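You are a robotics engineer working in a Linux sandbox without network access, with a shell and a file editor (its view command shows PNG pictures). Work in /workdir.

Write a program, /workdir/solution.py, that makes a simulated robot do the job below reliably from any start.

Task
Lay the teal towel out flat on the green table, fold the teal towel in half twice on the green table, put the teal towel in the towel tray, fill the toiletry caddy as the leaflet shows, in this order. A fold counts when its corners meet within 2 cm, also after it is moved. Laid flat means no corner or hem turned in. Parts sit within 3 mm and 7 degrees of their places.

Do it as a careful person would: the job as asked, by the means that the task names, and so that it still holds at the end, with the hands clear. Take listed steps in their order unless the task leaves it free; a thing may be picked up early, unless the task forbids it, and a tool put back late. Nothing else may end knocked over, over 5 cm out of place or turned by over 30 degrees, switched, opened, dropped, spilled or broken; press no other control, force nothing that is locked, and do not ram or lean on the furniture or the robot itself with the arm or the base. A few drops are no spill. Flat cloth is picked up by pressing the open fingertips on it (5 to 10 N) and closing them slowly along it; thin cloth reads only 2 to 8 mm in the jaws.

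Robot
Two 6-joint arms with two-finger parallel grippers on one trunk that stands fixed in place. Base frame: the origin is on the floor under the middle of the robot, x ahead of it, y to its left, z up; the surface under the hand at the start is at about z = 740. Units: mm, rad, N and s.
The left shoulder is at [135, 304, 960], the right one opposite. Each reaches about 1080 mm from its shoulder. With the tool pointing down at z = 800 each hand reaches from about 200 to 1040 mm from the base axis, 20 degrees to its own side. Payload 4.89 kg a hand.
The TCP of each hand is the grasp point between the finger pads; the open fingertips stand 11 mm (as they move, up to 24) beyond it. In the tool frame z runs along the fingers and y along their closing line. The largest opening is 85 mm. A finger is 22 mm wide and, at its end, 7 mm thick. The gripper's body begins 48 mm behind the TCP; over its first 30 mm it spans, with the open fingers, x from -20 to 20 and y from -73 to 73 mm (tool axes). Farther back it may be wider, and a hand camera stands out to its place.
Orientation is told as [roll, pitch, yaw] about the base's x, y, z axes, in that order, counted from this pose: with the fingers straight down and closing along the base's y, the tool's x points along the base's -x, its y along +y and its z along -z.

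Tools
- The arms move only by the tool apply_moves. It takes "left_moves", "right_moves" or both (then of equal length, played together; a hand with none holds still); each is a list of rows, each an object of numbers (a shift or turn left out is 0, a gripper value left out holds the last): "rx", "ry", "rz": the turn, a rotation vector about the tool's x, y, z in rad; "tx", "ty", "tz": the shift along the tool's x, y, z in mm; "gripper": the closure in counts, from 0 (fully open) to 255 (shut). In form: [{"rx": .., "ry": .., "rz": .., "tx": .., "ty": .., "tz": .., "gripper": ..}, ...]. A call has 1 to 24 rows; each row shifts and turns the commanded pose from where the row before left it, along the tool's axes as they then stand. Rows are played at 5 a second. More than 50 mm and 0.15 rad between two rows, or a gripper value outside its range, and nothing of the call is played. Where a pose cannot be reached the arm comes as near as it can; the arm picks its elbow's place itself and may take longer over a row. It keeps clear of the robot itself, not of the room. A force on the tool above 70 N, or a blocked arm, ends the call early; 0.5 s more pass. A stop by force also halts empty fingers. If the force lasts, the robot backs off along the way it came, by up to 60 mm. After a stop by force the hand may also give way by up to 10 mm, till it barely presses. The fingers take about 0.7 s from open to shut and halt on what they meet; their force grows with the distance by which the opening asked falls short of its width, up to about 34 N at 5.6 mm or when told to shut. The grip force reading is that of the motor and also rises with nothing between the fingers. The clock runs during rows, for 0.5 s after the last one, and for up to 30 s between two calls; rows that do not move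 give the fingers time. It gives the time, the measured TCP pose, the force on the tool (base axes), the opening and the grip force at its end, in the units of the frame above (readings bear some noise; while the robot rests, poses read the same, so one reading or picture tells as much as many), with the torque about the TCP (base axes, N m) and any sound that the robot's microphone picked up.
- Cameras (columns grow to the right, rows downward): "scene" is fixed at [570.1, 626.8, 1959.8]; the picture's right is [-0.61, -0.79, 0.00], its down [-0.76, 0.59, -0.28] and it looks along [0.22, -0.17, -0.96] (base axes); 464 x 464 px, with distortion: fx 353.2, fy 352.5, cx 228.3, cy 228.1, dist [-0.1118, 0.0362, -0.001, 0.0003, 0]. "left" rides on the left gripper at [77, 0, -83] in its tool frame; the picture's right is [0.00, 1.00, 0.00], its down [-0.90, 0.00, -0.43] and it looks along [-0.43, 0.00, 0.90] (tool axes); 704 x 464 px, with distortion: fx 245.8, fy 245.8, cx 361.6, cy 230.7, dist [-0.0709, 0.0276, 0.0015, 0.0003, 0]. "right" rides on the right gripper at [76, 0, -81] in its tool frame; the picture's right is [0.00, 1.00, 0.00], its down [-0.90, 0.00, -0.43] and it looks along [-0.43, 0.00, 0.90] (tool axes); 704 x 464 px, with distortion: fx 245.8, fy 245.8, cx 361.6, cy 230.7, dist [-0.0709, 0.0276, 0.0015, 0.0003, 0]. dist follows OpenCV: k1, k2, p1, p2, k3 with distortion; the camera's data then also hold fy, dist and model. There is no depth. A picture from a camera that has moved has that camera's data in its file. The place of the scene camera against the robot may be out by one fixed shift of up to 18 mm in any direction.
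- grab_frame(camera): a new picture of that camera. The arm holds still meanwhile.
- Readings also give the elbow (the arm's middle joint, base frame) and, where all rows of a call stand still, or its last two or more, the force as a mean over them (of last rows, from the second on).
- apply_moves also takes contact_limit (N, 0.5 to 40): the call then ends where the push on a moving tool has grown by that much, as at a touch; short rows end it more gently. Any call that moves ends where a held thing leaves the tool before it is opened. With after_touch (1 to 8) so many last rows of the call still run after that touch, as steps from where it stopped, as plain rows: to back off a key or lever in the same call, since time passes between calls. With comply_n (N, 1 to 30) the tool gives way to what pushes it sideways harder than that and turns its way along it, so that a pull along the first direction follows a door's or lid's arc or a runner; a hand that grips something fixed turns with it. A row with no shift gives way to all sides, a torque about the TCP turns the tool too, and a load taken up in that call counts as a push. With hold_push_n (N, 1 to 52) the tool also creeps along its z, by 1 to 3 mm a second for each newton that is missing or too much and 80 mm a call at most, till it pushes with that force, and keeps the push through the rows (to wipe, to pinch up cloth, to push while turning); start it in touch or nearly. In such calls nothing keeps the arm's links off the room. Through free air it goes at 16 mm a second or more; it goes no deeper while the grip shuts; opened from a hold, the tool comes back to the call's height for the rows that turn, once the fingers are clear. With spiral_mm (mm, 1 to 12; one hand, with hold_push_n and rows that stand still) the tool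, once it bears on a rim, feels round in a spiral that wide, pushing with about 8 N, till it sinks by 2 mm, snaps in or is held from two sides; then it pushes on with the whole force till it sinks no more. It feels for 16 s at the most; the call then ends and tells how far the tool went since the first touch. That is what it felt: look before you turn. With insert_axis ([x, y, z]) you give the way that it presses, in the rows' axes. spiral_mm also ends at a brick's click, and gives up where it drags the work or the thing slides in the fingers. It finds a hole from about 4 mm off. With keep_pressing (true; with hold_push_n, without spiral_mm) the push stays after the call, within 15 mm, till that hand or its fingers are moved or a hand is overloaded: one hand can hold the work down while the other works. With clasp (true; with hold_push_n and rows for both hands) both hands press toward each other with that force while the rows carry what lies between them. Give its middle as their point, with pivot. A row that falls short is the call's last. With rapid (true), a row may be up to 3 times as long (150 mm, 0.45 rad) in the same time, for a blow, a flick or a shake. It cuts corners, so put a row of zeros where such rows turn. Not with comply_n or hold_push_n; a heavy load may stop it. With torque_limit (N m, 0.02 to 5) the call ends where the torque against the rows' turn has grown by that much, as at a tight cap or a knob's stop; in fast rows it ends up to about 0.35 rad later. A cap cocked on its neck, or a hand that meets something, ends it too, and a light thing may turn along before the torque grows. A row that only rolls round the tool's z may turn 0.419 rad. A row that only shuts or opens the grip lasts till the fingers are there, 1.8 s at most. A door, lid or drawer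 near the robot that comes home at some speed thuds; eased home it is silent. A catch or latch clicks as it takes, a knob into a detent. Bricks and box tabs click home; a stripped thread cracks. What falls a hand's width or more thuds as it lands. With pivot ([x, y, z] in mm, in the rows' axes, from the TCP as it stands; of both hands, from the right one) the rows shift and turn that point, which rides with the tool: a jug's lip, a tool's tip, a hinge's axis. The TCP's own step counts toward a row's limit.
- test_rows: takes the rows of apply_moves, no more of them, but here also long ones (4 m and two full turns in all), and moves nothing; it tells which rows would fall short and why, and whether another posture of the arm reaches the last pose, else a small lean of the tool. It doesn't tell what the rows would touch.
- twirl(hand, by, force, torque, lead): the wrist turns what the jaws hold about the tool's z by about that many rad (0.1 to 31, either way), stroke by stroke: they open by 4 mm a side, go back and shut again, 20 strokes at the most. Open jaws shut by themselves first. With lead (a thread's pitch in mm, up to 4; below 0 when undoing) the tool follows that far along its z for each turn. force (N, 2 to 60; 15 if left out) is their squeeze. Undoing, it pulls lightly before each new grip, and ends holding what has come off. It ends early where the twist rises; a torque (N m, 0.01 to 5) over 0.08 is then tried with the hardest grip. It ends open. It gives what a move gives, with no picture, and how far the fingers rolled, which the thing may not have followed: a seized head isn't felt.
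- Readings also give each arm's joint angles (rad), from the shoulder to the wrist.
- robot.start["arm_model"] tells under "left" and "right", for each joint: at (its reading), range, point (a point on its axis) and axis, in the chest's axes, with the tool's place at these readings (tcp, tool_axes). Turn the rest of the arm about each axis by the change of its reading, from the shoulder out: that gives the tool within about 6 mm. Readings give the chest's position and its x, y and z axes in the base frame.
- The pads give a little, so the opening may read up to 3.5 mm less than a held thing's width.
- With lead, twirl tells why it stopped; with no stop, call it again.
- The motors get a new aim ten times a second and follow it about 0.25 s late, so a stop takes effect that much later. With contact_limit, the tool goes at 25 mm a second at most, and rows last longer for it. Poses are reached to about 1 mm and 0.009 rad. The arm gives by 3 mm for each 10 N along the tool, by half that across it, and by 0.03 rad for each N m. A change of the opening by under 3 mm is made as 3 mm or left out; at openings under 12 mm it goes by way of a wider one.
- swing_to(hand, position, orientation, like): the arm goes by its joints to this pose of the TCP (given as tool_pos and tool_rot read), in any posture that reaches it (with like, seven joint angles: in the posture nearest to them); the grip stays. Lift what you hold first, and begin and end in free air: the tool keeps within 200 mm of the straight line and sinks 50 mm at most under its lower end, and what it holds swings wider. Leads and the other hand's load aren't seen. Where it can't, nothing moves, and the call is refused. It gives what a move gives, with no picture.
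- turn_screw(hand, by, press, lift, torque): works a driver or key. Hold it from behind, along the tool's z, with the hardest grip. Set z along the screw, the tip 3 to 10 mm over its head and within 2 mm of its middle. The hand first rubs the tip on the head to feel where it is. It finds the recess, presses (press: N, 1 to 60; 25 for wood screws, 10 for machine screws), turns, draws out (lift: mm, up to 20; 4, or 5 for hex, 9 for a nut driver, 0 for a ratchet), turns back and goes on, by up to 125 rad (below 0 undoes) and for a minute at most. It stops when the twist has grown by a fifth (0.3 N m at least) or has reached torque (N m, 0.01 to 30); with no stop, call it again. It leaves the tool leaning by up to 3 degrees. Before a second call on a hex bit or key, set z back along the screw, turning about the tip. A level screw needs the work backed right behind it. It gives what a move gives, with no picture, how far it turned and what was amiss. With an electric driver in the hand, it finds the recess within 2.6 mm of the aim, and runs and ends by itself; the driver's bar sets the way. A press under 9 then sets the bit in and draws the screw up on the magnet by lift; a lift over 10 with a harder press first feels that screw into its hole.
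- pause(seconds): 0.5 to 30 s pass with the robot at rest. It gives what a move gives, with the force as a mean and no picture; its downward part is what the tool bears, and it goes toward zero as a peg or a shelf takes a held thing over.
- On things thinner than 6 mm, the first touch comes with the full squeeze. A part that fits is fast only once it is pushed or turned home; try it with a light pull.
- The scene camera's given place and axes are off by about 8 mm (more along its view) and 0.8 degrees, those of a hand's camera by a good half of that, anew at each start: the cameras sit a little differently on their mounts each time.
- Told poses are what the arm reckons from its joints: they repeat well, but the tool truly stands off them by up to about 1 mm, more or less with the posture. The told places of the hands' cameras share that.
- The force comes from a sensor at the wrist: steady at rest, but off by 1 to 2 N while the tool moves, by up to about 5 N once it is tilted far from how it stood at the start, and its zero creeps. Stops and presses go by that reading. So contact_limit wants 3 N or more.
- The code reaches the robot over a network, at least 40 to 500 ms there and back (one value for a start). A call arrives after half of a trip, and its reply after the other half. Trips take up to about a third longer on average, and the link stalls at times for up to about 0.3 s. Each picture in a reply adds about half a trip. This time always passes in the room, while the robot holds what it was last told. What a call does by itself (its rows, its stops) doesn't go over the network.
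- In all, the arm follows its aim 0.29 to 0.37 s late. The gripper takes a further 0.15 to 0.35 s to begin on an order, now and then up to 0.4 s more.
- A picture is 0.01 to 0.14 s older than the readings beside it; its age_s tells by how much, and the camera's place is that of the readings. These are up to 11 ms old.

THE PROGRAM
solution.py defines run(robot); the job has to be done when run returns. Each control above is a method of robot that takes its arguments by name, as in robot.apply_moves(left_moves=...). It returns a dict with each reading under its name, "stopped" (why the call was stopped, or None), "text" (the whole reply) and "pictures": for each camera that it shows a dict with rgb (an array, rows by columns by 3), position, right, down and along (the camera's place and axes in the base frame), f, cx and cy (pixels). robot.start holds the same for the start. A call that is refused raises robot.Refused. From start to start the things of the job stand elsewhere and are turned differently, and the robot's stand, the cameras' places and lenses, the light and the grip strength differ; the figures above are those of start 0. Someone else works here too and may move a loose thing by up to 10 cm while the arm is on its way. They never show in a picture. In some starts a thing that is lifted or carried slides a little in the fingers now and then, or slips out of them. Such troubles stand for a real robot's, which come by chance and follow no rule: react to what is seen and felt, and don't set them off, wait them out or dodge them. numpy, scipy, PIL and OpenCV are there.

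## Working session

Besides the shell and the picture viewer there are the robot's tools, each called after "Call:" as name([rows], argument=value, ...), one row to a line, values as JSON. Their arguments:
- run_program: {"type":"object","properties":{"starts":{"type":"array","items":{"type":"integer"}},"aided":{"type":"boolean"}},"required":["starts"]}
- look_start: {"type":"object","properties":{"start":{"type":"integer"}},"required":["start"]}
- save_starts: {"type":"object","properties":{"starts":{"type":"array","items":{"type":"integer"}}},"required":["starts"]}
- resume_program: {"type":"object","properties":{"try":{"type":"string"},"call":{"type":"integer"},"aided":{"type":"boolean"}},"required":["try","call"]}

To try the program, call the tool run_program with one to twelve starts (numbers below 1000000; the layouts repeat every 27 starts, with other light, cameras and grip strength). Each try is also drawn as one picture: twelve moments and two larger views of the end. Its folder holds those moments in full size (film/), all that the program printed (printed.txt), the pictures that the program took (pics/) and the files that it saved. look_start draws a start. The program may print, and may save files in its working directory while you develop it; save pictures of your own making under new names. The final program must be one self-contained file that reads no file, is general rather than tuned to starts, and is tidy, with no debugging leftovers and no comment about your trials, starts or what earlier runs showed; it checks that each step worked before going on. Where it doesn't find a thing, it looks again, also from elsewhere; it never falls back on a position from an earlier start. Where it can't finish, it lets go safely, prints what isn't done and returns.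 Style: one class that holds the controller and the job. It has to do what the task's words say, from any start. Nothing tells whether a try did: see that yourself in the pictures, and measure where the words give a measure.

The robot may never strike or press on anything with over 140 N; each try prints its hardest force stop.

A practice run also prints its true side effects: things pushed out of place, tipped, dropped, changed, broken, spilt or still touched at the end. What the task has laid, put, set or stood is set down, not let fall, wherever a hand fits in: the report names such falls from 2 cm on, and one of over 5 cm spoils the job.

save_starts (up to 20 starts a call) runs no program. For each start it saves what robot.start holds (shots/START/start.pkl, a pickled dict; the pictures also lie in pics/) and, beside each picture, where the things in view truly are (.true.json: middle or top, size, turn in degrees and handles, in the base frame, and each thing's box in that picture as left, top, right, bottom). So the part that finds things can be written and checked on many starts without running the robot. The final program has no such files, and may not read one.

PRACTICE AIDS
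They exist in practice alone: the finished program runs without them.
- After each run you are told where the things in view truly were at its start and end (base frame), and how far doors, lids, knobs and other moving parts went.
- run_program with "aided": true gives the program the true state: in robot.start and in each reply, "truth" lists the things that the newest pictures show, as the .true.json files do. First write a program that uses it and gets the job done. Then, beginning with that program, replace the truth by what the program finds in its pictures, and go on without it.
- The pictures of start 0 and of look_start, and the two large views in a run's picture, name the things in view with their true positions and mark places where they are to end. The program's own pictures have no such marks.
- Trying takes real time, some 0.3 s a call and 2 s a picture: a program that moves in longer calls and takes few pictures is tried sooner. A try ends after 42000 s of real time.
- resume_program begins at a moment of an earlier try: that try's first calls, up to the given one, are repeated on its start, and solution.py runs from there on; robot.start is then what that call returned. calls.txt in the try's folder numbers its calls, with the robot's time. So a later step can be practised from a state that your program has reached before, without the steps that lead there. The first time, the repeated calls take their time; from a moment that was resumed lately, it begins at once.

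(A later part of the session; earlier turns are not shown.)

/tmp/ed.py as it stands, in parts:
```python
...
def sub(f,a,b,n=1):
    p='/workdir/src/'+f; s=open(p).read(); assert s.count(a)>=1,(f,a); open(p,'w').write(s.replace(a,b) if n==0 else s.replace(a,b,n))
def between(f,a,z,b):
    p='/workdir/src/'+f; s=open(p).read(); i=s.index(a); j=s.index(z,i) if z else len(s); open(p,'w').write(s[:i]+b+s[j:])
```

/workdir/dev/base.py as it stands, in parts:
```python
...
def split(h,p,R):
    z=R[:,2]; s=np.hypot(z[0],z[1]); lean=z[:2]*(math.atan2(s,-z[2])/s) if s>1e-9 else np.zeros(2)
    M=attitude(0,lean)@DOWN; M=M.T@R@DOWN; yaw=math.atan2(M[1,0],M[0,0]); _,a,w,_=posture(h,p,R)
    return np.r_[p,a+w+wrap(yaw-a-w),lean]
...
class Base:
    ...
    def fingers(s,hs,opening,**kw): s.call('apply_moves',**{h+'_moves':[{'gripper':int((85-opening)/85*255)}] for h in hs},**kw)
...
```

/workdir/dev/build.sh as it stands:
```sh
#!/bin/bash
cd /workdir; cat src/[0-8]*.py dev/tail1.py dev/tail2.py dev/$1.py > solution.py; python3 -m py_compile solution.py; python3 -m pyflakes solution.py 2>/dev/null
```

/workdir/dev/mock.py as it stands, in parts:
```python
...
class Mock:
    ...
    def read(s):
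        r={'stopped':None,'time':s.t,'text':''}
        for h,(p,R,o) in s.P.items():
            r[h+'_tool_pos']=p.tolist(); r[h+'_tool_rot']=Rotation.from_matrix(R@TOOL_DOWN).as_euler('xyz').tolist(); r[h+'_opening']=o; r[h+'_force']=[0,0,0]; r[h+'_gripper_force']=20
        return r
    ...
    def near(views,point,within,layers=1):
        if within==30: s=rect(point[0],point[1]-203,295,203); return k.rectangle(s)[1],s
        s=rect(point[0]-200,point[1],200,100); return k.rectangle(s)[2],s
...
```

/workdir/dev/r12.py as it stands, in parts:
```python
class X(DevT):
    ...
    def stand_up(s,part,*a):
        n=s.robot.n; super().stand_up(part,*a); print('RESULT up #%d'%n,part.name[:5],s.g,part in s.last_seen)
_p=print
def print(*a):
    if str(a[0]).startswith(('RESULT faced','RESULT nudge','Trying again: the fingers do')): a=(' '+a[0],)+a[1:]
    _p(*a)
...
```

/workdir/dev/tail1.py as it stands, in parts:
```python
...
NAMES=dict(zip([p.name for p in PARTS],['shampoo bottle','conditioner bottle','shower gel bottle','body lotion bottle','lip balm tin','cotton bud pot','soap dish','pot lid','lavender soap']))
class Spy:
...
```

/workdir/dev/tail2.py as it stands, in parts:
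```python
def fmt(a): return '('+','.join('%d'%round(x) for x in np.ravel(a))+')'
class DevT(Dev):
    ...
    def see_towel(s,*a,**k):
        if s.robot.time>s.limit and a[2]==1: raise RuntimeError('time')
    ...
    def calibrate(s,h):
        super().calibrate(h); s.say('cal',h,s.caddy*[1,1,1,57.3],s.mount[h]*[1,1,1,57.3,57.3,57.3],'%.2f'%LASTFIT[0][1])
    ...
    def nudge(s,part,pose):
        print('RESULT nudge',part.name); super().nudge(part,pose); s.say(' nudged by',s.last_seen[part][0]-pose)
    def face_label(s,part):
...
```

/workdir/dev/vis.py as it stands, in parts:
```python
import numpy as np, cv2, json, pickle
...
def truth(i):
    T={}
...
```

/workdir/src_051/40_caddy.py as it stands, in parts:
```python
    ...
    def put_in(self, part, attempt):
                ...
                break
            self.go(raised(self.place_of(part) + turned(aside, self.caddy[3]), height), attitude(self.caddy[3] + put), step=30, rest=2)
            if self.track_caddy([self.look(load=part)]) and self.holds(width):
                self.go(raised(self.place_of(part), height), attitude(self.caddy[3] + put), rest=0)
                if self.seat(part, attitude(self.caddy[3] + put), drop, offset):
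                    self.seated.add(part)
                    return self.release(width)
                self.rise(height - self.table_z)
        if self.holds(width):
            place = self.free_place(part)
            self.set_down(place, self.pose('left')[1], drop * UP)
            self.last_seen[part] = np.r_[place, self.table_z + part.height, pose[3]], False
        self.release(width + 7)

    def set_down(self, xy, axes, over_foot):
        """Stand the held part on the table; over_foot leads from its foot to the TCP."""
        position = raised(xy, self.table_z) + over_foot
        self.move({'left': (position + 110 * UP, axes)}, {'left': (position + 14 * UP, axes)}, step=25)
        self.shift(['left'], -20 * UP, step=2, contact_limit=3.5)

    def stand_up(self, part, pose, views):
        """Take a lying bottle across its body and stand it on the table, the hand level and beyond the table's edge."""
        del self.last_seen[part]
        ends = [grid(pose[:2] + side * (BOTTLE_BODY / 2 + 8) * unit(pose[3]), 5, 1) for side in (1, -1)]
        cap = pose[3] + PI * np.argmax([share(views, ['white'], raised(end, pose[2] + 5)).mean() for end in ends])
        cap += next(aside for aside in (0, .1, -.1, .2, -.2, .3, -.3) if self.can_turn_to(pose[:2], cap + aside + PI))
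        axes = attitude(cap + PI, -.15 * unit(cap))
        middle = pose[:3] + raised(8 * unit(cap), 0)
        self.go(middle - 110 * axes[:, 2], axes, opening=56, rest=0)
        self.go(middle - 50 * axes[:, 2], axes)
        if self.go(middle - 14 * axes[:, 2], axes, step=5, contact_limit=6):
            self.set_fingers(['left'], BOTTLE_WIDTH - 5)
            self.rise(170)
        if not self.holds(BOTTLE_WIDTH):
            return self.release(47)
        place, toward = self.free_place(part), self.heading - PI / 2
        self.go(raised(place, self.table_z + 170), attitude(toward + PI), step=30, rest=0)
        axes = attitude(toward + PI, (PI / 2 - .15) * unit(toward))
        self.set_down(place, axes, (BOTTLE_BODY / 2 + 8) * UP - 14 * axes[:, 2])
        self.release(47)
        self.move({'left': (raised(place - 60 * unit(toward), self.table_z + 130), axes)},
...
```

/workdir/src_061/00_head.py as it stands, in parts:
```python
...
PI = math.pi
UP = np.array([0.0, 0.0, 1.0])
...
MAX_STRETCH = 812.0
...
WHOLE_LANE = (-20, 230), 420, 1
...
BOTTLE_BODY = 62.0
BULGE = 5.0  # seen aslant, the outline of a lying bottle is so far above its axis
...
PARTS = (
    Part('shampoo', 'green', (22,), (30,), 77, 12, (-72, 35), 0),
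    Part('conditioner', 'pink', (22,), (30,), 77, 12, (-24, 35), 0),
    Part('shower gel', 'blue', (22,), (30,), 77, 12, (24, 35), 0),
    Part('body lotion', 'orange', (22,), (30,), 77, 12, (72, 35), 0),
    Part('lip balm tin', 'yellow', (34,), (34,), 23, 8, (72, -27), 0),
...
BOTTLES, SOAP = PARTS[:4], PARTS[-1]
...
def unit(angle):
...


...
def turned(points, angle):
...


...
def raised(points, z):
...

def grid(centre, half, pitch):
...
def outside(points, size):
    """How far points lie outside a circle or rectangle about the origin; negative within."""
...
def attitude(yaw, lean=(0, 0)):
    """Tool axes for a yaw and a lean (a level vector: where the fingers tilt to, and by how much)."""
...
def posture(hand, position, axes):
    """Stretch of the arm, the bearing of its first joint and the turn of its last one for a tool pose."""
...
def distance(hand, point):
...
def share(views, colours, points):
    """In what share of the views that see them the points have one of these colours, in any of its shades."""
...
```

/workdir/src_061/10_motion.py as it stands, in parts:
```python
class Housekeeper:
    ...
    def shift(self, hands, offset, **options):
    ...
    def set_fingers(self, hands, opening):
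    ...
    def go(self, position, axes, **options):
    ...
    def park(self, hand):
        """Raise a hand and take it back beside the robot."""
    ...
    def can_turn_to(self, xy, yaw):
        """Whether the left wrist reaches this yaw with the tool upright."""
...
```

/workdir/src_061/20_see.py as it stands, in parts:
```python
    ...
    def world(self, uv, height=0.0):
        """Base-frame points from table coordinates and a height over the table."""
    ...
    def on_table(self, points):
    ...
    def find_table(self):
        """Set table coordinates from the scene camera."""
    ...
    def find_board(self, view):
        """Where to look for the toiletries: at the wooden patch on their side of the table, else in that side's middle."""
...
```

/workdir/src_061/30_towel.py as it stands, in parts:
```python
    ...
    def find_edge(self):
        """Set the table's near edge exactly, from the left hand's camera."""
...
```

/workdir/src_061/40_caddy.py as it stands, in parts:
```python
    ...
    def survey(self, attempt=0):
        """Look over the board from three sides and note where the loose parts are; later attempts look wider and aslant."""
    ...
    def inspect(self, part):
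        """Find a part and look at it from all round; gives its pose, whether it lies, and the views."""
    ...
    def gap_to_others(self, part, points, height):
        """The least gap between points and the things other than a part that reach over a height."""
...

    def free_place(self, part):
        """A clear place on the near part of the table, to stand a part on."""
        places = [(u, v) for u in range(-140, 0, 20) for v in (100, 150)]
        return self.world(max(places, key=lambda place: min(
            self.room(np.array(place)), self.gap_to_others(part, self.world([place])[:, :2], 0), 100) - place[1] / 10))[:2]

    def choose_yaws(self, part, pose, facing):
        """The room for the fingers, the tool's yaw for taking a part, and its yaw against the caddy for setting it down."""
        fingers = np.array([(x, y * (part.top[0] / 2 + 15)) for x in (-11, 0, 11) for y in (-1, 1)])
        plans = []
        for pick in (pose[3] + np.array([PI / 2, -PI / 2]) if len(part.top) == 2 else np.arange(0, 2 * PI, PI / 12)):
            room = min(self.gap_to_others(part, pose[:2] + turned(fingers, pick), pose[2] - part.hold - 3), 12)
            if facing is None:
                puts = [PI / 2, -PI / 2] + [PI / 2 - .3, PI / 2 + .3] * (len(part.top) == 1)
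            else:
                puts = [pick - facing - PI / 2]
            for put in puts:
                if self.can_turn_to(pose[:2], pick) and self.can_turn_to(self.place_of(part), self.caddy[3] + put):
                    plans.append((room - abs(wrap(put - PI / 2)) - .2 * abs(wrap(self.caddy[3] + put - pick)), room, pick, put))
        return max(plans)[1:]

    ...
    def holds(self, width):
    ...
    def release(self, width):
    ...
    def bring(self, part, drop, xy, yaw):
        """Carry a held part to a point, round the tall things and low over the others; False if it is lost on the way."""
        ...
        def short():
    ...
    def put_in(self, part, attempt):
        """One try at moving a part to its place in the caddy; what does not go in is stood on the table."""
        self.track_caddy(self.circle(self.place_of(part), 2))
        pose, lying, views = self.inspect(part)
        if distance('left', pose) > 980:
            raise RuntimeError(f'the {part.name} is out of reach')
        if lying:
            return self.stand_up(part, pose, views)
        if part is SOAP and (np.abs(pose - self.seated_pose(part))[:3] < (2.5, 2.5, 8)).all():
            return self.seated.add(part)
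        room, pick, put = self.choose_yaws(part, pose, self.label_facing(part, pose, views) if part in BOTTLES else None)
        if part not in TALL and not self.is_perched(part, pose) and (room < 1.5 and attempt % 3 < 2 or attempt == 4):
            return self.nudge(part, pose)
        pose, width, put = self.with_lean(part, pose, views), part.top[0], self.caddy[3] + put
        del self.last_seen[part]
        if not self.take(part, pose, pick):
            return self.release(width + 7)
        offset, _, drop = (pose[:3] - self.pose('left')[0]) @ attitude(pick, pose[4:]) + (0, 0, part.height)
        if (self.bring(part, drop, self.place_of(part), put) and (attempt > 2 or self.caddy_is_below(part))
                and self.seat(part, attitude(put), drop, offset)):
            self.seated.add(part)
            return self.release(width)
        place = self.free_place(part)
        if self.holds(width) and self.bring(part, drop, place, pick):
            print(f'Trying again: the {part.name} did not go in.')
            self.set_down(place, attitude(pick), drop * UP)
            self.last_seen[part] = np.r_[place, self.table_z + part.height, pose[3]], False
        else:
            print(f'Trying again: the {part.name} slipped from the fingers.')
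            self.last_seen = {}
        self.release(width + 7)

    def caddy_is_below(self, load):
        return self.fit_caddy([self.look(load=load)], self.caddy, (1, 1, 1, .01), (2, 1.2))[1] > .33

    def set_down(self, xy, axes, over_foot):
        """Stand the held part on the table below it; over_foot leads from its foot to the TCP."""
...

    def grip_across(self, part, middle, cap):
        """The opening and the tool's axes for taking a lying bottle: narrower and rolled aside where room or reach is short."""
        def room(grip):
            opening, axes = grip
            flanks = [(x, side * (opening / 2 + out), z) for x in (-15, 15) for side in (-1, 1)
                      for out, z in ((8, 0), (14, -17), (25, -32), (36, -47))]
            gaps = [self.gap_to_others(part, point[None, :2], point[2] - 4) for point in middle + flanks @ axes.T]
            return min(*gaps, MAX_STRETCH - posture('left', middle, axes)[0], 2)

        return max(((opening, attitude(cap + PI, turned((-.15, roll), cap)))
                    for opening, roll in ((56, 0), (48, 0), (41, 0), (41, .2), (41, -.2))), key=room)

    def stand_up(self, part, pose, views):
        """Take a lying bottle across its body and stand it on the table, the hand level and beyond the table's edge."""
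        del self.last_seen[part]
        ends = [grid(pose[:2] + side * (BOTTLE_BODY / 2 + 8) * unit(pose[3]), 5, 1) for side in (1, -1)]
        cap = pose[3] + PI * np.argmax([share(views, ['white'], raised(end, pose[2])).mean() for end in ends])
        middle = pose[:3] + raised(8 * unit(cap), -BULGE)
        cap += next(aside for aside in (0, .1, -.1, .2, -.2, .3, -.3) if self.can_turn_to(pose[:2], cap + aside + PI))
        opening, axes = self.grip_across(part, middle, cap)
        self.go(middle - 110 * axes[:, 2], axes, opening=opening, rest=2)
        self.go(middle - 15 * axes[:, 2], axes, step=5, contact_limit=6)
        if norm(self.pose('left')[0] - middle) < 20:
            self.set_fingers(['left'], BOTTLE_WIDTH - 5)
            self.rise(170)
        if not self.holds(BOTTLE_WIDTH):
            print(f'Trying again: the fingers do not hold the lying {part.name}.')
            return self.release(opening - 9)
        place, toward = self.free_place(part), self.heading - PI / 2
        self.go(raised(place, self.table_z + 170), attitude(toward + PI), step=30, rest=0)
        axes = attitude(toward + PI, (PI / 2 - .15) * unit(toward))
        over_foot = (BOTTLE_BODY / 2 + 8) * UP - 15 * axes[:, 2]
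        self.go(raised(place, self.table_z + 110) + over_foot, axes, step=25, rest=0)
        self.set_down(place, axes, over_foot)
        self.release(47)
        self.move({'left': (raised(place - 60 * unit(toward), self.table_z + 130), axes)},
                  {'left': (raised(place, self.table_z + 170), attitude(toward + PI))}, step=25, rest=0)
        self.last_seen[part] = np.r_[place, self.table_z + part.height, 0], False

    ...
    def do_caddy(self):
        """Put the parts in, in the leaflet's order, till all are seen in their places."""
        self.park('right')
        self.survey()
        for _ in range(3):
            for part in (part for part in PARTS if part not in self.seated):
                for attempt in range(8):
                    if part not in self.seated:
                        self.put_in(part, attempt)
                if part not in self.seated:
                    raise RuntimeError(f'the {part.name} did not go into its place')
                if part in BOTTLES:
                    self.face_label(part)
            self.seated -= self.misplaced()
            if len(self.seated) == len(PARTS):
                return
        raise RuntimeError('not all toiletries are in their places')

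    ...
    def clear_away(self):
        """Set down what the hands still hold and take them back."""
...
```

```bash
cd /workdir && cat dev/mock.py; echo -----; cat dev/mock2.py; echo ----; cat dev/replay.py; grep -h "" runs/060_start*/printed.txt | head -70
```

```text
import sys,os; sys.path.insert(0,'/workdir'); sys.path.insert(0,'/workdir/dev'); os.chdir('/tmp')
import solution as S
from solution import *
import builtins; print=builtins.print
from vis import truth
import inspect as I
class Mock:
    Refused=Exception
    def __init__(s):
        s.P={'left':[np.array([450.,510,1090]),TOOL_DOWN.copy(),85],'right':[np.array([440.,-420,1070]),attitude(1.5),85]}; s.t=0; s.start=s.read(); s.seen=set()
    def read(s):
        r={'stopped':None,'time':s.t,'text':''}
        for h,(p,R,o) in s.P.items():
            r[h+'_tool_pos']=p.tolist(); r[h+'_tool_rot']=Rotation.from_matrix(R@TOOL_DOWN).as_euler('xyz').tolist(); r[h+'_opening']=o; r[h+'_force']=[0,0,0]; r[h+'_gripper_force']=20
        return r
    def apply_moves(s,**k):
        for h in HANDS:
            for row in k.get(h+'_moves',[]):
                p,R,o=s.P[h]; t=np.array([row.get(a,0) for a in('tx','ty','tz')]); r=np.array([row.get(a,0) for a in('rx','ry','rz')])
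                assert norm(t)<=50*(3 if k.get('rapid') else 1) and norm(r)<=.15,(t,r)
                p=p+R@t; R=R@Rotation.from_rotvec(r).as_matrix()
                if k.get('contact_limit') and p[2]+24*R[2,2]<742 and abs(R[2,2])>.7: p=p+(0,0,742-p[2]-24*R[2,2])
                if 'gripper' in row: assert 0<=row['gripper']<=255; o=max(85-row['gripper']/3,8)
                s.P[h]=[p,R,o]; st,_,w=posture(h,p,R)
                if st>817 or abs(w)>2.97 or st<160:
                    f=[(x.function,x.lineno) for x in I.stack() if x.filename.endswith('solution.py') and x.function not in('call','play','move','carry','go','shift')][:2]
                    if (h,str(f)) not in s.seen: s.seen.add((h,str(f))); print('   reach',h,int(st),round(w,2),f,K.on_table(p).round(),int(p[2]-740))
        s.t+=.2*max(len(v) for a,v in k.items() if a.endswith('moves'))+.8
        return s.read()
def rect(u,v,a,b): return trace(outside(MAP-(u+a/2,v+b/2),(a,b))<0)
for i in map(int,sys.argv[1:]):
    T=truth(i); K=k=getattr(S,'X',DevT)(Spy(Mock())); k.robot.truth=T; k.heading=PI/4; k.origin=np.array(T['green table']['top'][:2])-421*unit(-PI/4)
    def box(t,size): return outside(turned(k.world(MAP)[...,:2]-t.get('top',t.get('centre'))[:2],-math.radians(t['yaw'])),size)<0
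    taken=box(T['towel tray inside'],(240,300))|box(T['toiletries board'],(220,345))|box(T['toiletry caddy'],(200,122))|(MAP[...,1]>550)
    k.clearance=MAP_PITCH*(ndimage.distance_transform_edt(~taken)-ndimage.distance_transform_edt(taken)); c=T['toiletry caddy']; k.caddy=np.r_[c['centre'][:2],769,math.radians(c['yaw'])]
    k.last_seen={p:(np.r_[T[n]['centre'][:2],T[n]['foot_top_z'][1],math.radians(T[n]['yaw'])],False) for p,n in zip(PARTS,NAMES.values())}
    k.look=lambda c='left':None
    fs=k.flat_spot(); fo=k.fold_spot(); print(i,'flat',fs*[1,1,57.3],'fold',fo*[1,1,57.3])
    k.look=lambda c='left',load=None:{'position':k.pose(c)[0]+k.pose(c)[1]@(77,0,-83),'tint':None}
    S.share=lambda v,c,p:(norm(p[...,:2]-p[0,len(p[0])//2,:2])<15).astype(float)
    real_trace=S.trace
    def fake_trace(m):
        if I.stack()[1].function!='take_flap': return real_trace(m)
        return Shape(None,[Corner(k.tip('right')[:2]+(60,-265),unit(1.0),3)],1)
    S.trace=fake_trace
    for h in ('right','left'):
        c=T['toiletry caddy']; k.look_at(k.world((-330,270)),330,PI/2,hand=h)
        for turn,lean in ((2.5,0),(.5,0),(.5,.5),(-1.3,.5),(-1.7,0)): k.look_at(np.r_[c['centre'][:2],769],210,turn,lean,h)
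        k.park(h)
    def near(views,point,within,layers=1):
        if within==30: s=rect(point[0],point[1]-203,295,203); return k.rectangle(s)[1],s
        s=rect(point[0]-200,point[1],200,100); return k.rectangle(s)[2],s
    k.corner_near=near
    t=T['towel tray inside']; k.find_tray=lambda:np.r_[k.overview(np.array((300,210)),380) and k.on_table(np.array(t['top'])),math.radians(wrap(45-t['yaw'],180))]
    def srect(sp,a,b): return trace(outside(turned(MAP-placed(sp,(a/2,b/2)),-sp[2]),(a,b))<0)
    k.overview(np.array((-20,230)))
    S.sample=lambda v,t,c:np.zeros(c.shape); S.lowest_tips=lambda m,p:[p[len(p)//2,len(p)//2]-(0,0,60)]
    k.open_out(rect(-80,125,200,150),0); k.withdraw(); k.overview(np.array((-20,230)))
    s=srect(fs,295,410); e=k.free_end(s); k.spread(k.take_end(*e)); k.withdraw(); k.overview(np.array((-20,230)))
    print('   lane',k.lane_edge(100),k.lane_edge(215),'room',k.room(s.line).min().round(),k.room(srect(fo,295,205).line).min().round()); assert k.is_flat(s); k.is_folded(s,2,6+10*np.True_); k.is_folded(s,1,6)
    b=k.fold_across(e); k.withdraw(); k.overview(b,330)
    b=k.fold_along(srect(fo,295,205)); k.withdraw(); k.overview(b,260)
    k.corner_gap(rect(b[0]-102,b[1]-74,205,147))
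    k.overview(k.put_in_tray(rect(b[0]-102,b[1]-74,205,147)),300)
    k.collect=True; tr=k.find_tray(); k.is_folded(rect(tr[0]-97,tr[1]-120,147,205),2,16)
    k.pinch({'left':outward('left',k.world((0,200)))}); k.go(*outward('left',k.world((-80,200),640))); k.put_down()
    c=T['toiletry caddy']; k.caddy=np.r_[c['centre'][:2],769,math.radians(c['yaw'])]; k.holds=lambda w:True
    k.park('right'); k.circle(k.world((-480,150))[:2],4)
    for a in np.arange(0,6.28,.8):
        k.last_seen[PARTS[0]]=0; k.stand_up(PARTS[0],np.r_[k.world((-485,45),15),a],[])
    print('   time',int(k.robot.time)); S.trace=real_trace
    S.trace=lambda m:None; S.share=lambda v,c,p:np.zeros(p.shape[:2])
    try: k.see_towel(*WHOLE_LANE)
    except RuntimeError as e: print('  ',e)
    S.trace=real_trace
-----
exec(open('/workdir/dev/mock.py').read().split('def rect')[0])
for i in map(int,sys.argv[1:]):
    T=truth(i); K=k=getattr(S,'X',DevT)(Spy(Mock())); k.robot.truth=T; k.heading=PI/4; k.origin=np.array(T['green table']['top'][:2])-421*unit(-PI/4)
    c=T['toiletry caddy']; k.caddy=np.r_[c['centre'][:2],769,math.radians(c['yaw'])]; k.board=k.on_table(np.array(T['toiletries board'].get('top',T['toiletries board'].get('centre'))))
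    seen={p:(np.r_[T[n]['centre'][:2],T[n]['foot_top_z'][1],math.radians(T[n]['yaw'])],False) for p,n in zip(PARTS,NAMES.values())}
    k.look=lambda c='left',load=None:{'position':k.pose(c)[0]+k.pose(c)[1]@(77,0,-83),'tint':None}
    S.share=lambda v,c,p:np.ones(p.shape[:2])
    S.fit_outline=lambda v,m,g,*a,**kw:(np.array(g,float),.65); S.LASTFIT[0]=(np.zeros(6),1)
    k.find_part=lambda v,p,*a:seen[p]; k.label_facing=lambda p,pose,v:k.caddy[3]-PI/2 if p in k.seated else pose[3]-PI/2
    k.holds=lambda w:True
    k.survey(1); k.survey(2); k.survey(3); k.circle(seen[PARTS[8]][0][:2],3,lean=.25)
    k.do_caddy(); print(i,'time',int(k.robot.time))
----
# offline views from a try's pictures:  k,view=open_try('032_start16'); view(call)
import sys,json,pickle,zlib,glob,os,numpy as np,cv2
from PIL import Image
exec(''.join(open(f).read() for f in sorted(glob.glob('/workdir/src/[0-8]*.py'))))
np.set_printoptions(precision=1,suppress=True,linewidth=200)
def open_try(name):
    d='/workdir/runs/'+name
    pics=[os.path.basename(f)[:-4] for f in sorted(glob.glob(d+'/pics/*.png')) if not os.path.basename(f).startswith('000')]
    calls=[int(l.split()[0]) for l in open(d+'/calls.txt') if 'grab_frame' in l]
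    class R: start={}
    k=Housekeeper(R); k.__dict__.update(pickle.loads(zlib.decompress(open(d+'/state.bin','rb').read()))); k.last_seen={PARTS[i]:x for i,x in k.last_seen.items()}
    def view(call,opening=85):
        p=pics[max(i for i,c in enumerate(calls) if c<=call)]; j=json.load(open(f'{d}/pics/{p}.json')); cam=p.split('_')[1]
        j={a:np.array(b) if isinstance(b,list) else b for a,b in j.items()}; j['rgb']=np.array(Image.open(f'{d}/pics/{p}.png').convert('RGB'))
        A=np.array([-.9*j['down']-.43*j['along'],j['right'],-.43*j['down']+.9*j['along']]).T; u,_,v=np.linalg.svd(A); A=u@v
        k.reading={cam+'_tool_pos':j['position']-A@(77,0,-83),cam+'_tool_rot':Rotation.from_matrix(A@TOOL_DOWN).as_euler('xyz'),cam+'_opening':opening}
        R.grab_frame=staticmethod(lambda camera:{'pictures':{camera:j}})
        return k.look(cam)
    return k,view
RESULT up #74 shamp o56 roll 0.0 z14/15 at (-126,258) True
RESULT up #163 condi o56 roll -0.0 z23/24 at (-271,236) True
RESULT up #247 showe o41 roll 0.2 z23/24 at (-306,260) True
RESULT up #334 body  o56 roll 0.0 z23/24 at (-376,112) True
RESULT up #74 shamp o56 roll 0.0 z23/24 at (-323,204) True
RESULT up #162 condi o41 roll -0.2 z23/24 at (-376,215) True
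RESULT up #215 showe o56 roll 0.0 z14/15 at (-516,196) True
RESULT up #273 showe o56 roll 0.0 z14/15 at (-177,107) True
RESULT up #360 body  o56 roll 0.0 z23/24 at (-437,193) True
RESULT up #73 shamp o56 roll 0.0 z14/15 at (-166,160) True
RESULT up #159 condi o41 roll -0.2 z23/24 at (-413,184) True
RESULT up #243 showe o56 roll 0.0 z23/24 at (-384,176) False
RESULT up #267 showe o56 roll -0.0 z23/24 at (-379,191) True
RESULT up #375 body  o56 roll 0.0 z23/24 at (-441,197) True
RESULT up #72 shamp o56 roll 0.0 z15/19 at (-268,213) True
RESULT up #129 condi o56 roll 0.0 z15/15 at (-555,152) True
RESULT up #185 condi o56 roll 0.0 z15/15 at (-176,102) True
RESULT up #271 showe o41 roll 0.0 z24/24 at (-356,205) True
RESULT up #358 body  o41 roll 0.2 z24/24 at (-412,236) True
RESULT up #76 shamp o56 roll 0.0 z23/24 at (-243,213) True
Trying again: the shampoo slipped from the fingers.
RESULT up #161 shamp o56 roll 0.0 z14/15 at (34,22) True
RESULT up #248 condi o41 roll -0.2 z23/24 at (-416,259) True
RESULT up #334 showe o56 roll -0.0 z23/24 at (-321,212) True
RESULT up #418 body  o41 roll -0.2 z23/24 at (-372,177) True
RESULT up #74 shamp o56 roll 0.0 z14/15 at (-110,255) True
RESULT up #162 condi o56 roll 0.0 z23/24 at (-308,230) True
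RESULT up #291 showe o56 roll 0.0 z14/15 at (75,428) False
RESULT up #356 showe o56 roll 0.0 z14/15 at (75,428) False
RESULT up #421 showe o56 roll 0.0 z14/15 at (75,427) False
RESULT up #487 showe o56 roll 0.0 z14/15 at (75,428) False
RESULT up #553 showe o56 roll 0.0 z14/15 at (75,428) False
RESULT up #619 showe o56 roll 0.0 z14/15 at (75,428) False
RESULT up #684 showe o56 roll 0.0 z14/15 at (75,428) False
FAILED shower gel attempts #689 [ 75. 428.] [735.0, 775.0] 90
RESULT up #735 body  o56 roll 0.0 z23/24 at (-401,184) True
RESULT up #72 shamp o56 roll -0.0 z14/18 at (-197,247) True
RESULT up #156 condi o41 roll 0.0 z23/24 at (-408,164) False
RESULT up #181 condi o41 roll 0.0 z23/24 at (-408,164) True
RESULT up #231 showe o56 roll 0.0 z14/15 at (-492,44) True
RESULT up #288 showe o56 roll 0.0 z14/15 at (-151,117) True
RESULT up #343 body  o56 roll 0.0 z14/15 at (-490,147) True
RESULT up #400 body  o56 roll 0.0 z14/15 at (-154,109) True
RESULT up #74 shamp o56 roll -0.0 z13/15 at (-132,190) True
RESULT up #127 condi o56 roll 0.0 z13/15 at (-467,249) True
RESULT up #185 condi o56 roll 0.0 z13/15 at (-139,110) True
Trying again: the conditioner slipped from the fingers.
RESULT up #246 condi o56 roll 0.0 z13/15 at (-50,66) True
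RESULT up #332 showe o56 roll 0.0 z22/24 at (-366,203) True
RESULT up #421 body  o56 roll 0.0 z22/24 at (-398,196) True
```

```bash
cd /workdir && python3 - <<'E'
exec(open('/tmp/ed.py').read())
f='40_caddy.py'
between(f,'    def free_place','    def choose_yaws','''    def free_place(self, part, depth):
        """A clear place to stand a part on, at about some depth from the table's near edge."""
        places = [(u, v) for u in range(-140, 0, 20) for v in (depth, depth + 50)]
        return self.world(max(places, key=lambda place: min(
            self.room(np.array(place)), self.gap_to_others(part, self.world([place])[:, :2], 0), 100) - place[1] / 10))[:2]

''')
sub(f,'            return self.stand_up(part, pose, views)\n','            return self.stand_up(part, pose, views, attempt)\n')
between(f,'''        place = self.free_place(part)
        if self.holds(width)''','    def caddy_is_below','''        if self.holds(width):
            print(f'Trying again: the {part.name} did not go in.')
        self.put_aside(part, drop, pick, pose[3])

    def put_aside(self, part, drop, yaw, turn):
        """Stand the held part on a clear place of the table, turned as it was taken."""
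        place = self.free_place(part, 230)
        if self.holds(part.top[0]) and self.bring(part, drop, place, yaw):
            self.set_down(place, self.pose('left')[1], drop * UP)
            self.last_seen[part] = np.r_[place, self.table_z + part.height, turn], False
        else:
            print(f'Trying again: the {part.name} slipped from the fingers.')
            self.last_seen = {}
        self.release(part.top[0] + 7)

    def make_room(self, xy):
        """Put aside the loose part that stands most in the way of a grip at a point; False if none is near."""
        gaps = {part: outside(turned(xy - at[:2], -at[3]), part.foot or part.top) - part.height / 2
                for part, (at, lying) in self.last_seen.items() if not lying}
        part = min(gaps, key=gaps.get, default=None)
        if part is None or gaps[part] > 20:
            return False
        pose, lying, _ = self.inspect(part)
        if not lying:
            yaw = self.choose_yaws(part, pose, None)[1]
            if self.take(part, np.r_[pose, 0, 0], yaw):
                self.put_aside(part, self.pose('left')[0][2] - pose[2] + part.height, yaw, pose[3])
            else:
                self.release(part.top[0] + 7)
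        return True

''')
between(f,'    def grip_across','        self.go(middle - 110','''    def grip_across(self, part, middle, cap):
        """The room, the opening and the tool's axes for taking a lying bottle: narrower and rolled aside where room or reach is short."""
        grips = []
        for opening, roll in ((56, 0), (48, 0), (41, 0), (41, .2), (41, -.2)):
            axes = attitude(cap + PI, turned((-.15, roll), cap))
            flanks = [(x, side * (opening / 2 + out), z) for x in (-15, 15) for side in (-1, 1)
                      for out, z in ((8, 0), (14, -17), (25, -32), (36, -47))]
            gaps = [self.gap_to_others(part, point[None, :2], point[2] - 4) for point in middle + flanks @ axes.T]
            grips.append((min(*gaps, MAX_STRETCH - posture('left', middle, axes)[0], 2), opening, axes))
        return max(grips, key=lambda grip: grip[0])

    def stand_up(self, part, pose, views, attempt):
        """Take a lying bottle across its body and stand it on the table, the hand level and beyond the table's edge."""
        ends = [grid(pose[:2] + side * (BOTTLE_BODY / 2 + 8) * unit(pose[3]), 5, 1) for side in (1, -1)]
        cap = pose[3] + PI * np.argmax([share(views, ['white'], raised(end, pose[2])).mean() for end in ends])
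        middle = pose[:3] + raised(8 * unit(cap), -BULGE)
        cap += next(aside for aside in (0, .1, -.1, .2, -.2, .3, -.3) if self.can_turn_to(pose[:2], cap + aside + PI))
        room, opening, axes = self.grip_across(part, middle, cap)
        if (room < -2 or attempt > 1) and self.make_room(middle[:2]):
            return
        del self.last_seen[part]
''')
sub(f,'place, toward = self.free_place(part), self.heading','place, toward = self.free_place(part, 100), self.heading')
sub(f,'for attempt in range(8):','for attempt in range(10):')
E
sed -n 150,200p dev/tail2.py; cat dev/tail1.py dev/tail2.py | sed -n 150,200p
cat > dev/r13.py <<'E'
class X(DevT):
    dropped=set(); rng=np.random.default_rng(1); tipping=False
    def take(s,part,pose,yaw):
        r=super().take(part,pose,yaw)
        if r and s.tipping is part and part not in s.dropped and part not in s.seated and part in BOTTLES:
            s.dropped.add(part)
            for _ in range(300):
                w=unit(s.rng.uniform(0,2*PI)); line=pose[:2]+np.arange(20,95,10)[:,None]*w; g=s.gap_to_others(part,line,s.table_z+12); uv=s.on_table(line[-1])
                if 16<g<21+_/6 and s.gap_to_others(part,line[1:4],s.table_z+40)<24+_/3 and uv[1]>70 and uv[0]>-430: break
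            A=attitude(yaw,-.6*w); s.shift(['left'],8*UP,rest=0); s.go(pose[:3]+(11-77)*UP-89*A[:,2],A,step=10)
            s.set_fingers(['left'],36); s.shift(['left'],-30*A[:,2]); s.last_seen={}; return False
        return r
    def grip_across(s,part,middle,cap):
        r=super().grip_across(part,middle,cap); t=s.T(part.name); s.g='room %.0f o%d roll %.1f z%d/%d at %s'%(r[0],r[1],r[2][2,1],middle[2]-740,t['centre'][2]-740,fmt(s.on_table(middle))); return r
    def stand_up(s,part,*a):
        n=s.robot.n; super().stand_up(part,*a); print('RESULT up #%d'%n,part.name[:5],s.g,'ok' if part in s.last_seen and not s.last_seen[part][1] else 'made room' if part in s.last_seen else 'MISS')
    def put_aside(s,part,*a):
        super().put_aside(part,*a); print('RESULT aside #%d'%s.robot.n,part.name,part in s.last_seen and fmt(s.on_table(s.last_seen[part][0])))
_p=print
def print(*a):
    if str(a[0]).startswith(('RESULT faced','RESULT nudge','Trying again: the fingers do')): a=(' '+a[0],)+a[1:]
    _p(*a)
RESUMED=True
def run(robot):
    k=X(Spy(robot)); k.robot.watch=False
    if not RESUMED: k.rng=np.random.default_rng(int(robot.start['pictures']['scene']['rgb'].sum()))
    k.board = k.find_board(k.find_table()); k.calibrate('left'); k.find_edge(); k.see_towel(*WHOLE_LANE)
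    if RESUMED:
        try: k.do_caddy()
        except RuntimeError as e: print('FAILED',e)
        return k.clear_away()
    k.park('right'); k.survey()
    for part in BOTTLES:
        why='attempts'; k.tipping=part is not BOTTLES[-1] and part
        try:
            for attempt in range(10):
                if part not in k.seated: k.put_in(part,attempt)
        except (RuntimeError,ValueError) as e: why=str(e)
        if part not in k.seated:
            t=k.T(part.name); print('FAILED',part.name,why,'#%d'%k.robot.n,k.on_table(np.array(t['centre'])).round(),t['foot_top_z'],t['tilt'])
    k.clear_away()
E
bash dev/build.sh r13
cat > /tmp/m13.py <<'E'
exec(open('/workdir/dev/mock.py').read().split('def rect')[0])
for i in map(int,sys.argv[1:]):
    T=truth(i); K=k=getattr(S,'X',DevT)(Spy(Mock())); k.robot.truth=T; k.heading=PI/4; k.origin=np.array(T['green table']['top'][:2])-421*unit(-PI/4)
    c=T['toiletry caddy']; k.caddy=np.r_[c['centre'][:2],769,math.radians(c['yaw'])]; k.board=k.on_table(np.array(T['toiletries board'].get('top',T['toiletries board'].get('centre'))))
    print(i,'board',k.board.round(),'reach',[int(distance('left',k.world(p))) for p in ((-140,280),(-20,280))])
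    if i>2: continue
    seen={p:(np.r_[T[n]['centre'][:2],T[n]['foot_top_z'][1],math.radians(T[n]['yaw'])],False) for p,n in zip(PARTS,NAMES.values())}
    k.look=lambda c='left',load=None:{'position':k.pose(c)[0]+k.pose(c)[1]@(77,0,-83),'tint':None}
    S.share=lambda v,c,p:np.ones(p.shape[:2])
    S.fit_outline=lambda v,m,g,*a,**kw:(np.array(g,float),.65); S.LASTFIT[0]=(np.zeros(6),1)
    k.find_part=lambda v,p,*a:seen[p]; k.label_facing=lambda p,pose,v:k.caddy[3]-PI/2 if p in k.seated else pose[3]-PI/2
    k.holds=lambda w:True
    k.survey()
    for a in range(5): k.last_seen[PARTS[0]]=(seen[PARTS[0]][0]-(0,25,48,0),True); k.stand_up(PARTS[0],seen[PARTS[0]][0]-(0,25,48,0),[],a)
    k.do_caddy(); print(i,'time',int(k.robot.time))
E
python3 /tmp/m13.py $(seq 0 26) 2>&1 | grep -v misplaced | head -90
```

```text
    def corner_gap(s,shape):
        r=super().corner_gap(shape); Q=s.tw('gap'); Q=Q[Q[:,2].argsort(),:2]; t=max(norm(p-p[:,None]).max() for p in (Q,Q+LAYER_CREEP))
        print('RESULT gap seen %.1f true %.0f'%(r,t)); return t-3 if s.collect else r
    def tauten(s,*a):
        b=s.span(); r=super().tauten(*a); s.tw(' tauten %.0f -> %.0f'%(b,r)); return r
    def nudge(s,part,pose):
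        print('RESULT nudge',part.name); super().nudge(part,pose); s.say(' nudged by',s.last_seen[part][0]-pose)
    def face_label(s,part):
        n=s.robot.n; s.say('face',part.name); super().face_label(part)
        t,c=s.T(part.name),s.T('toiletry caddy')
        print(('RESULT ' if s.robot.n-n>12 else '')+'faced',part.name,s.robot.n-n,'yaw',wrap(t['yaw']-c['yaw'],360))
    def setup(k):
        k.get_bearings()
        t=k.T('green table'); k.say('table',k.on_table(np.array(t['top'])),'%.2f'%math.degrees(k.heading),'z %.1f'%k.table_z)
        k.say('parts',len(k.last_seen))
0 board [-330.  217.] reach [707, 784]
RESULT up #3 shamp room 2 o41 roll 0.0 z33/47 at (-277,231) ok
RESULT up #14 shamp room 2 o41 roll 0.0 z33/47 at (-277,231) ok
RESULT aside #39 shower gel (-120,230)
RESULT up #25 shamp room 2 o41 roll 0.0 z33/47 at (-277,231) made room
RESULT up #39 shamp room 2 o41 roll 0.0 z33/47 at (-277,231) ok
RESULT up #50 shamp room 2 o41 roll 0.0 z33/47 at (-277,231) ok
0 time 615
1 board [-330.  216.] reach [786, 842]
RESULT up #3 shamp room 2 o41 roll -0.2 z33/47 at (-276,232) ok
RESULT up #14 shamp room 2 o41 roll -0.2 z33/47 at (-276,232) ok
RESULT aside #39 shower gel (-120,230)
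RESULT up #25 shamp room 2 o41 roll -0.2 z33/47 at (-276,232) made room
RESULT up #39 shamp room 2 o41 roll -0.2 z33/47 at (-276,232) ok
RESULT up #50 shamp room 2 o41 roll -0.2 z33/47 at (-276,232) ok
1 time 624
2 board [-330.  217.] reach [832, 885]
RESULT up #3 shamp room 2 o41 roll -0.2 z33/47 at (-277,231) ok
RESULT up #14 shamp room 2 o41 roll -0.2 z33/47 at (-277,231) ok
RESULT aside #39 conditioner (-120,230)
RESULT up #25 shamp room 2 o41 roll -0.2 z33/47 at (-277,231) made room
RESULT aside #56 shower gel (-20,280)
RESULT up #39 shamp room 2 o56 roll 0.0 z33/47 at (-277,231) made room
RESULT up #56 shamp room 2 o56 roll 0.0 z33/47 at (-277,231) ok
2 time 665
3 board [-348.  212.] reach [832, 885]
4 board [-330.  217.] reach [707, 784]
5 board [-330.  217.] reach [832, 885]
6 board [-330.  217.] reach [832, 885]
7 board [-338.  213.] reach [707, 784]
8 board [-330.  217.] reach [707, 784]
9 board [-330.  217.] reach [763, 828]
10 board [-329.  217.] reach [832, 885]
11 board [-341.  213.] reach [707, 784]
12 board [-330.  217.] reach [786, 842]
13 board [-330.  217.] reach [707, 784]
14 board [-330.  217.] reach [707, 784]
15 board [-342.  212.] reach [832, 885]
16 board [-330.  217.] reach [832, 885]
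17 board [-330.  217.] reach [832, 885]
18 board [-330.  217.] reach [707, 784]
19 board [-339.  215.] reach [707, 784]
20 board [-337.  217.] reach [832, 885]
21 board [-330.  216.] reach [786, 842]
22 board [-330.  217.] reach [707, 784]
23 board [-330.  217.] reach [707, 784]
24 board [-330.  217.] reach [832, 885]
25 board [-330.  216.] reach [786, 842]
26 board [-330.  217.] reach [707, 784]
```

Call:
resume_program(try="061_start405", call=641, aided=true)

```text
start 405: the program ran to its end; ended at 2296 s after 394 calls; force stops 0; side effects: none; picture: runs/062_start405/film.png
truly, at the start (base frame, mm): teal towel middle [816.0, 455.0, 764.0], its own corners [[929.0, 456.0, 743.0], [792.0, 402.0, 742.0], [774.0, 332.0, 749.0], [836.0, 606.0, 746.0]], 26% lying open; green table top [958.0, 315.0, 740.0], turned -135.0 degrees; towel tray inside top [1087.0, 709.0, 746.0], turned -140.0 degrees; toiletry caddy middle [656.0, 150.0, 759.0], turned -135.0 degrees; shampoo bottle middle [634.0, 284.0, 787.0], turned -135.0 degrees; conditioner bottle middle [497.0, 162.0, 787.0], turned -158.0 degrees; shower gel bottle middle [578.0, 228.0, 787.0], turned -135.0 degrees; body lotion bottle middle [460.0, 209.0, 787.0], turned -175.0 degrees; soap dish middle [585.0, 333.0, 759.0], turned -135.0 degrees; lavender soap middle [535.0, 383.0, 758.0], turned -135.0 degrees; cotton bud pot middle [533.0, 260.0, 774.0], turned -112.0 degrees; pot lid middle [456.0, 320.0, 757.0], turned -138.0 degrees; lip balm tin middle [400.0, 268.0, 760.0], turned -82.0 degrees; toiletries board middle [580.0, 226.0, 744.0], turned -135.0 degrees
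truly, at the end (base frame, mm): teal towel middle [1066.0, 729.0, 758.0], its own corners [[947.0, 748.0, 766.0], [941.0, 748.0, 758.0], [943.0, 744.0, 751.0], [952.0, 760.0, 749.0]], 26% lying open; green table top [958.0, 315.0, 740.0], turned -135.0 degrees; towel tray inside top [1087.0, 709.0, 746.0], turned -140.0 degrees; toiletry caddy middle [657.0, 150.0, 759.0], turned -135.0 degrees; shampoo bottle middle [733.0, 177.0, 797.0], turned -133.0 degrees; conditioner bottle middle [698.0, 142.0, 797.0], turned -135.0 degrees; shower gel bottle middle [664.0, 109.0, 797.0], turned -134.0 degrees; body lotion bottle middle [631.0, 74.0, 797.0], turned -133.0 degrees; soap dish middle [679.0, 212.0, 769.0], turned -135.0 degrees; lavender soap middle [679.0, 213.0, 781.0], turned -134.0 degrees; cotton bud pot middle [628.0, 159.0, 784.0], turned -111.0 degrees; pot lid middle [628.0, 160.0, 810.0], turned -152.0 degrees; lip balm tin middle [588.0, 118.0, 770.0], turned -81.0 degrees
RESULT aside #66 shower gel (-100,230)
RESULT up #44 shamp room -8 o48 roll 0.0 z23/24 at (-278,234) made room
RESULT up #79 shamp room -0 o41 roll -0.2 z23/24 at (-279,232) ok
RESULT misplaced [] t2290
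```

```bash
cd /workdir && sed -i 's/^RESUMED=True/RESUMED=False/' dev/r13.py && bash dev/build.sh r13
```

```text
(no output)
```

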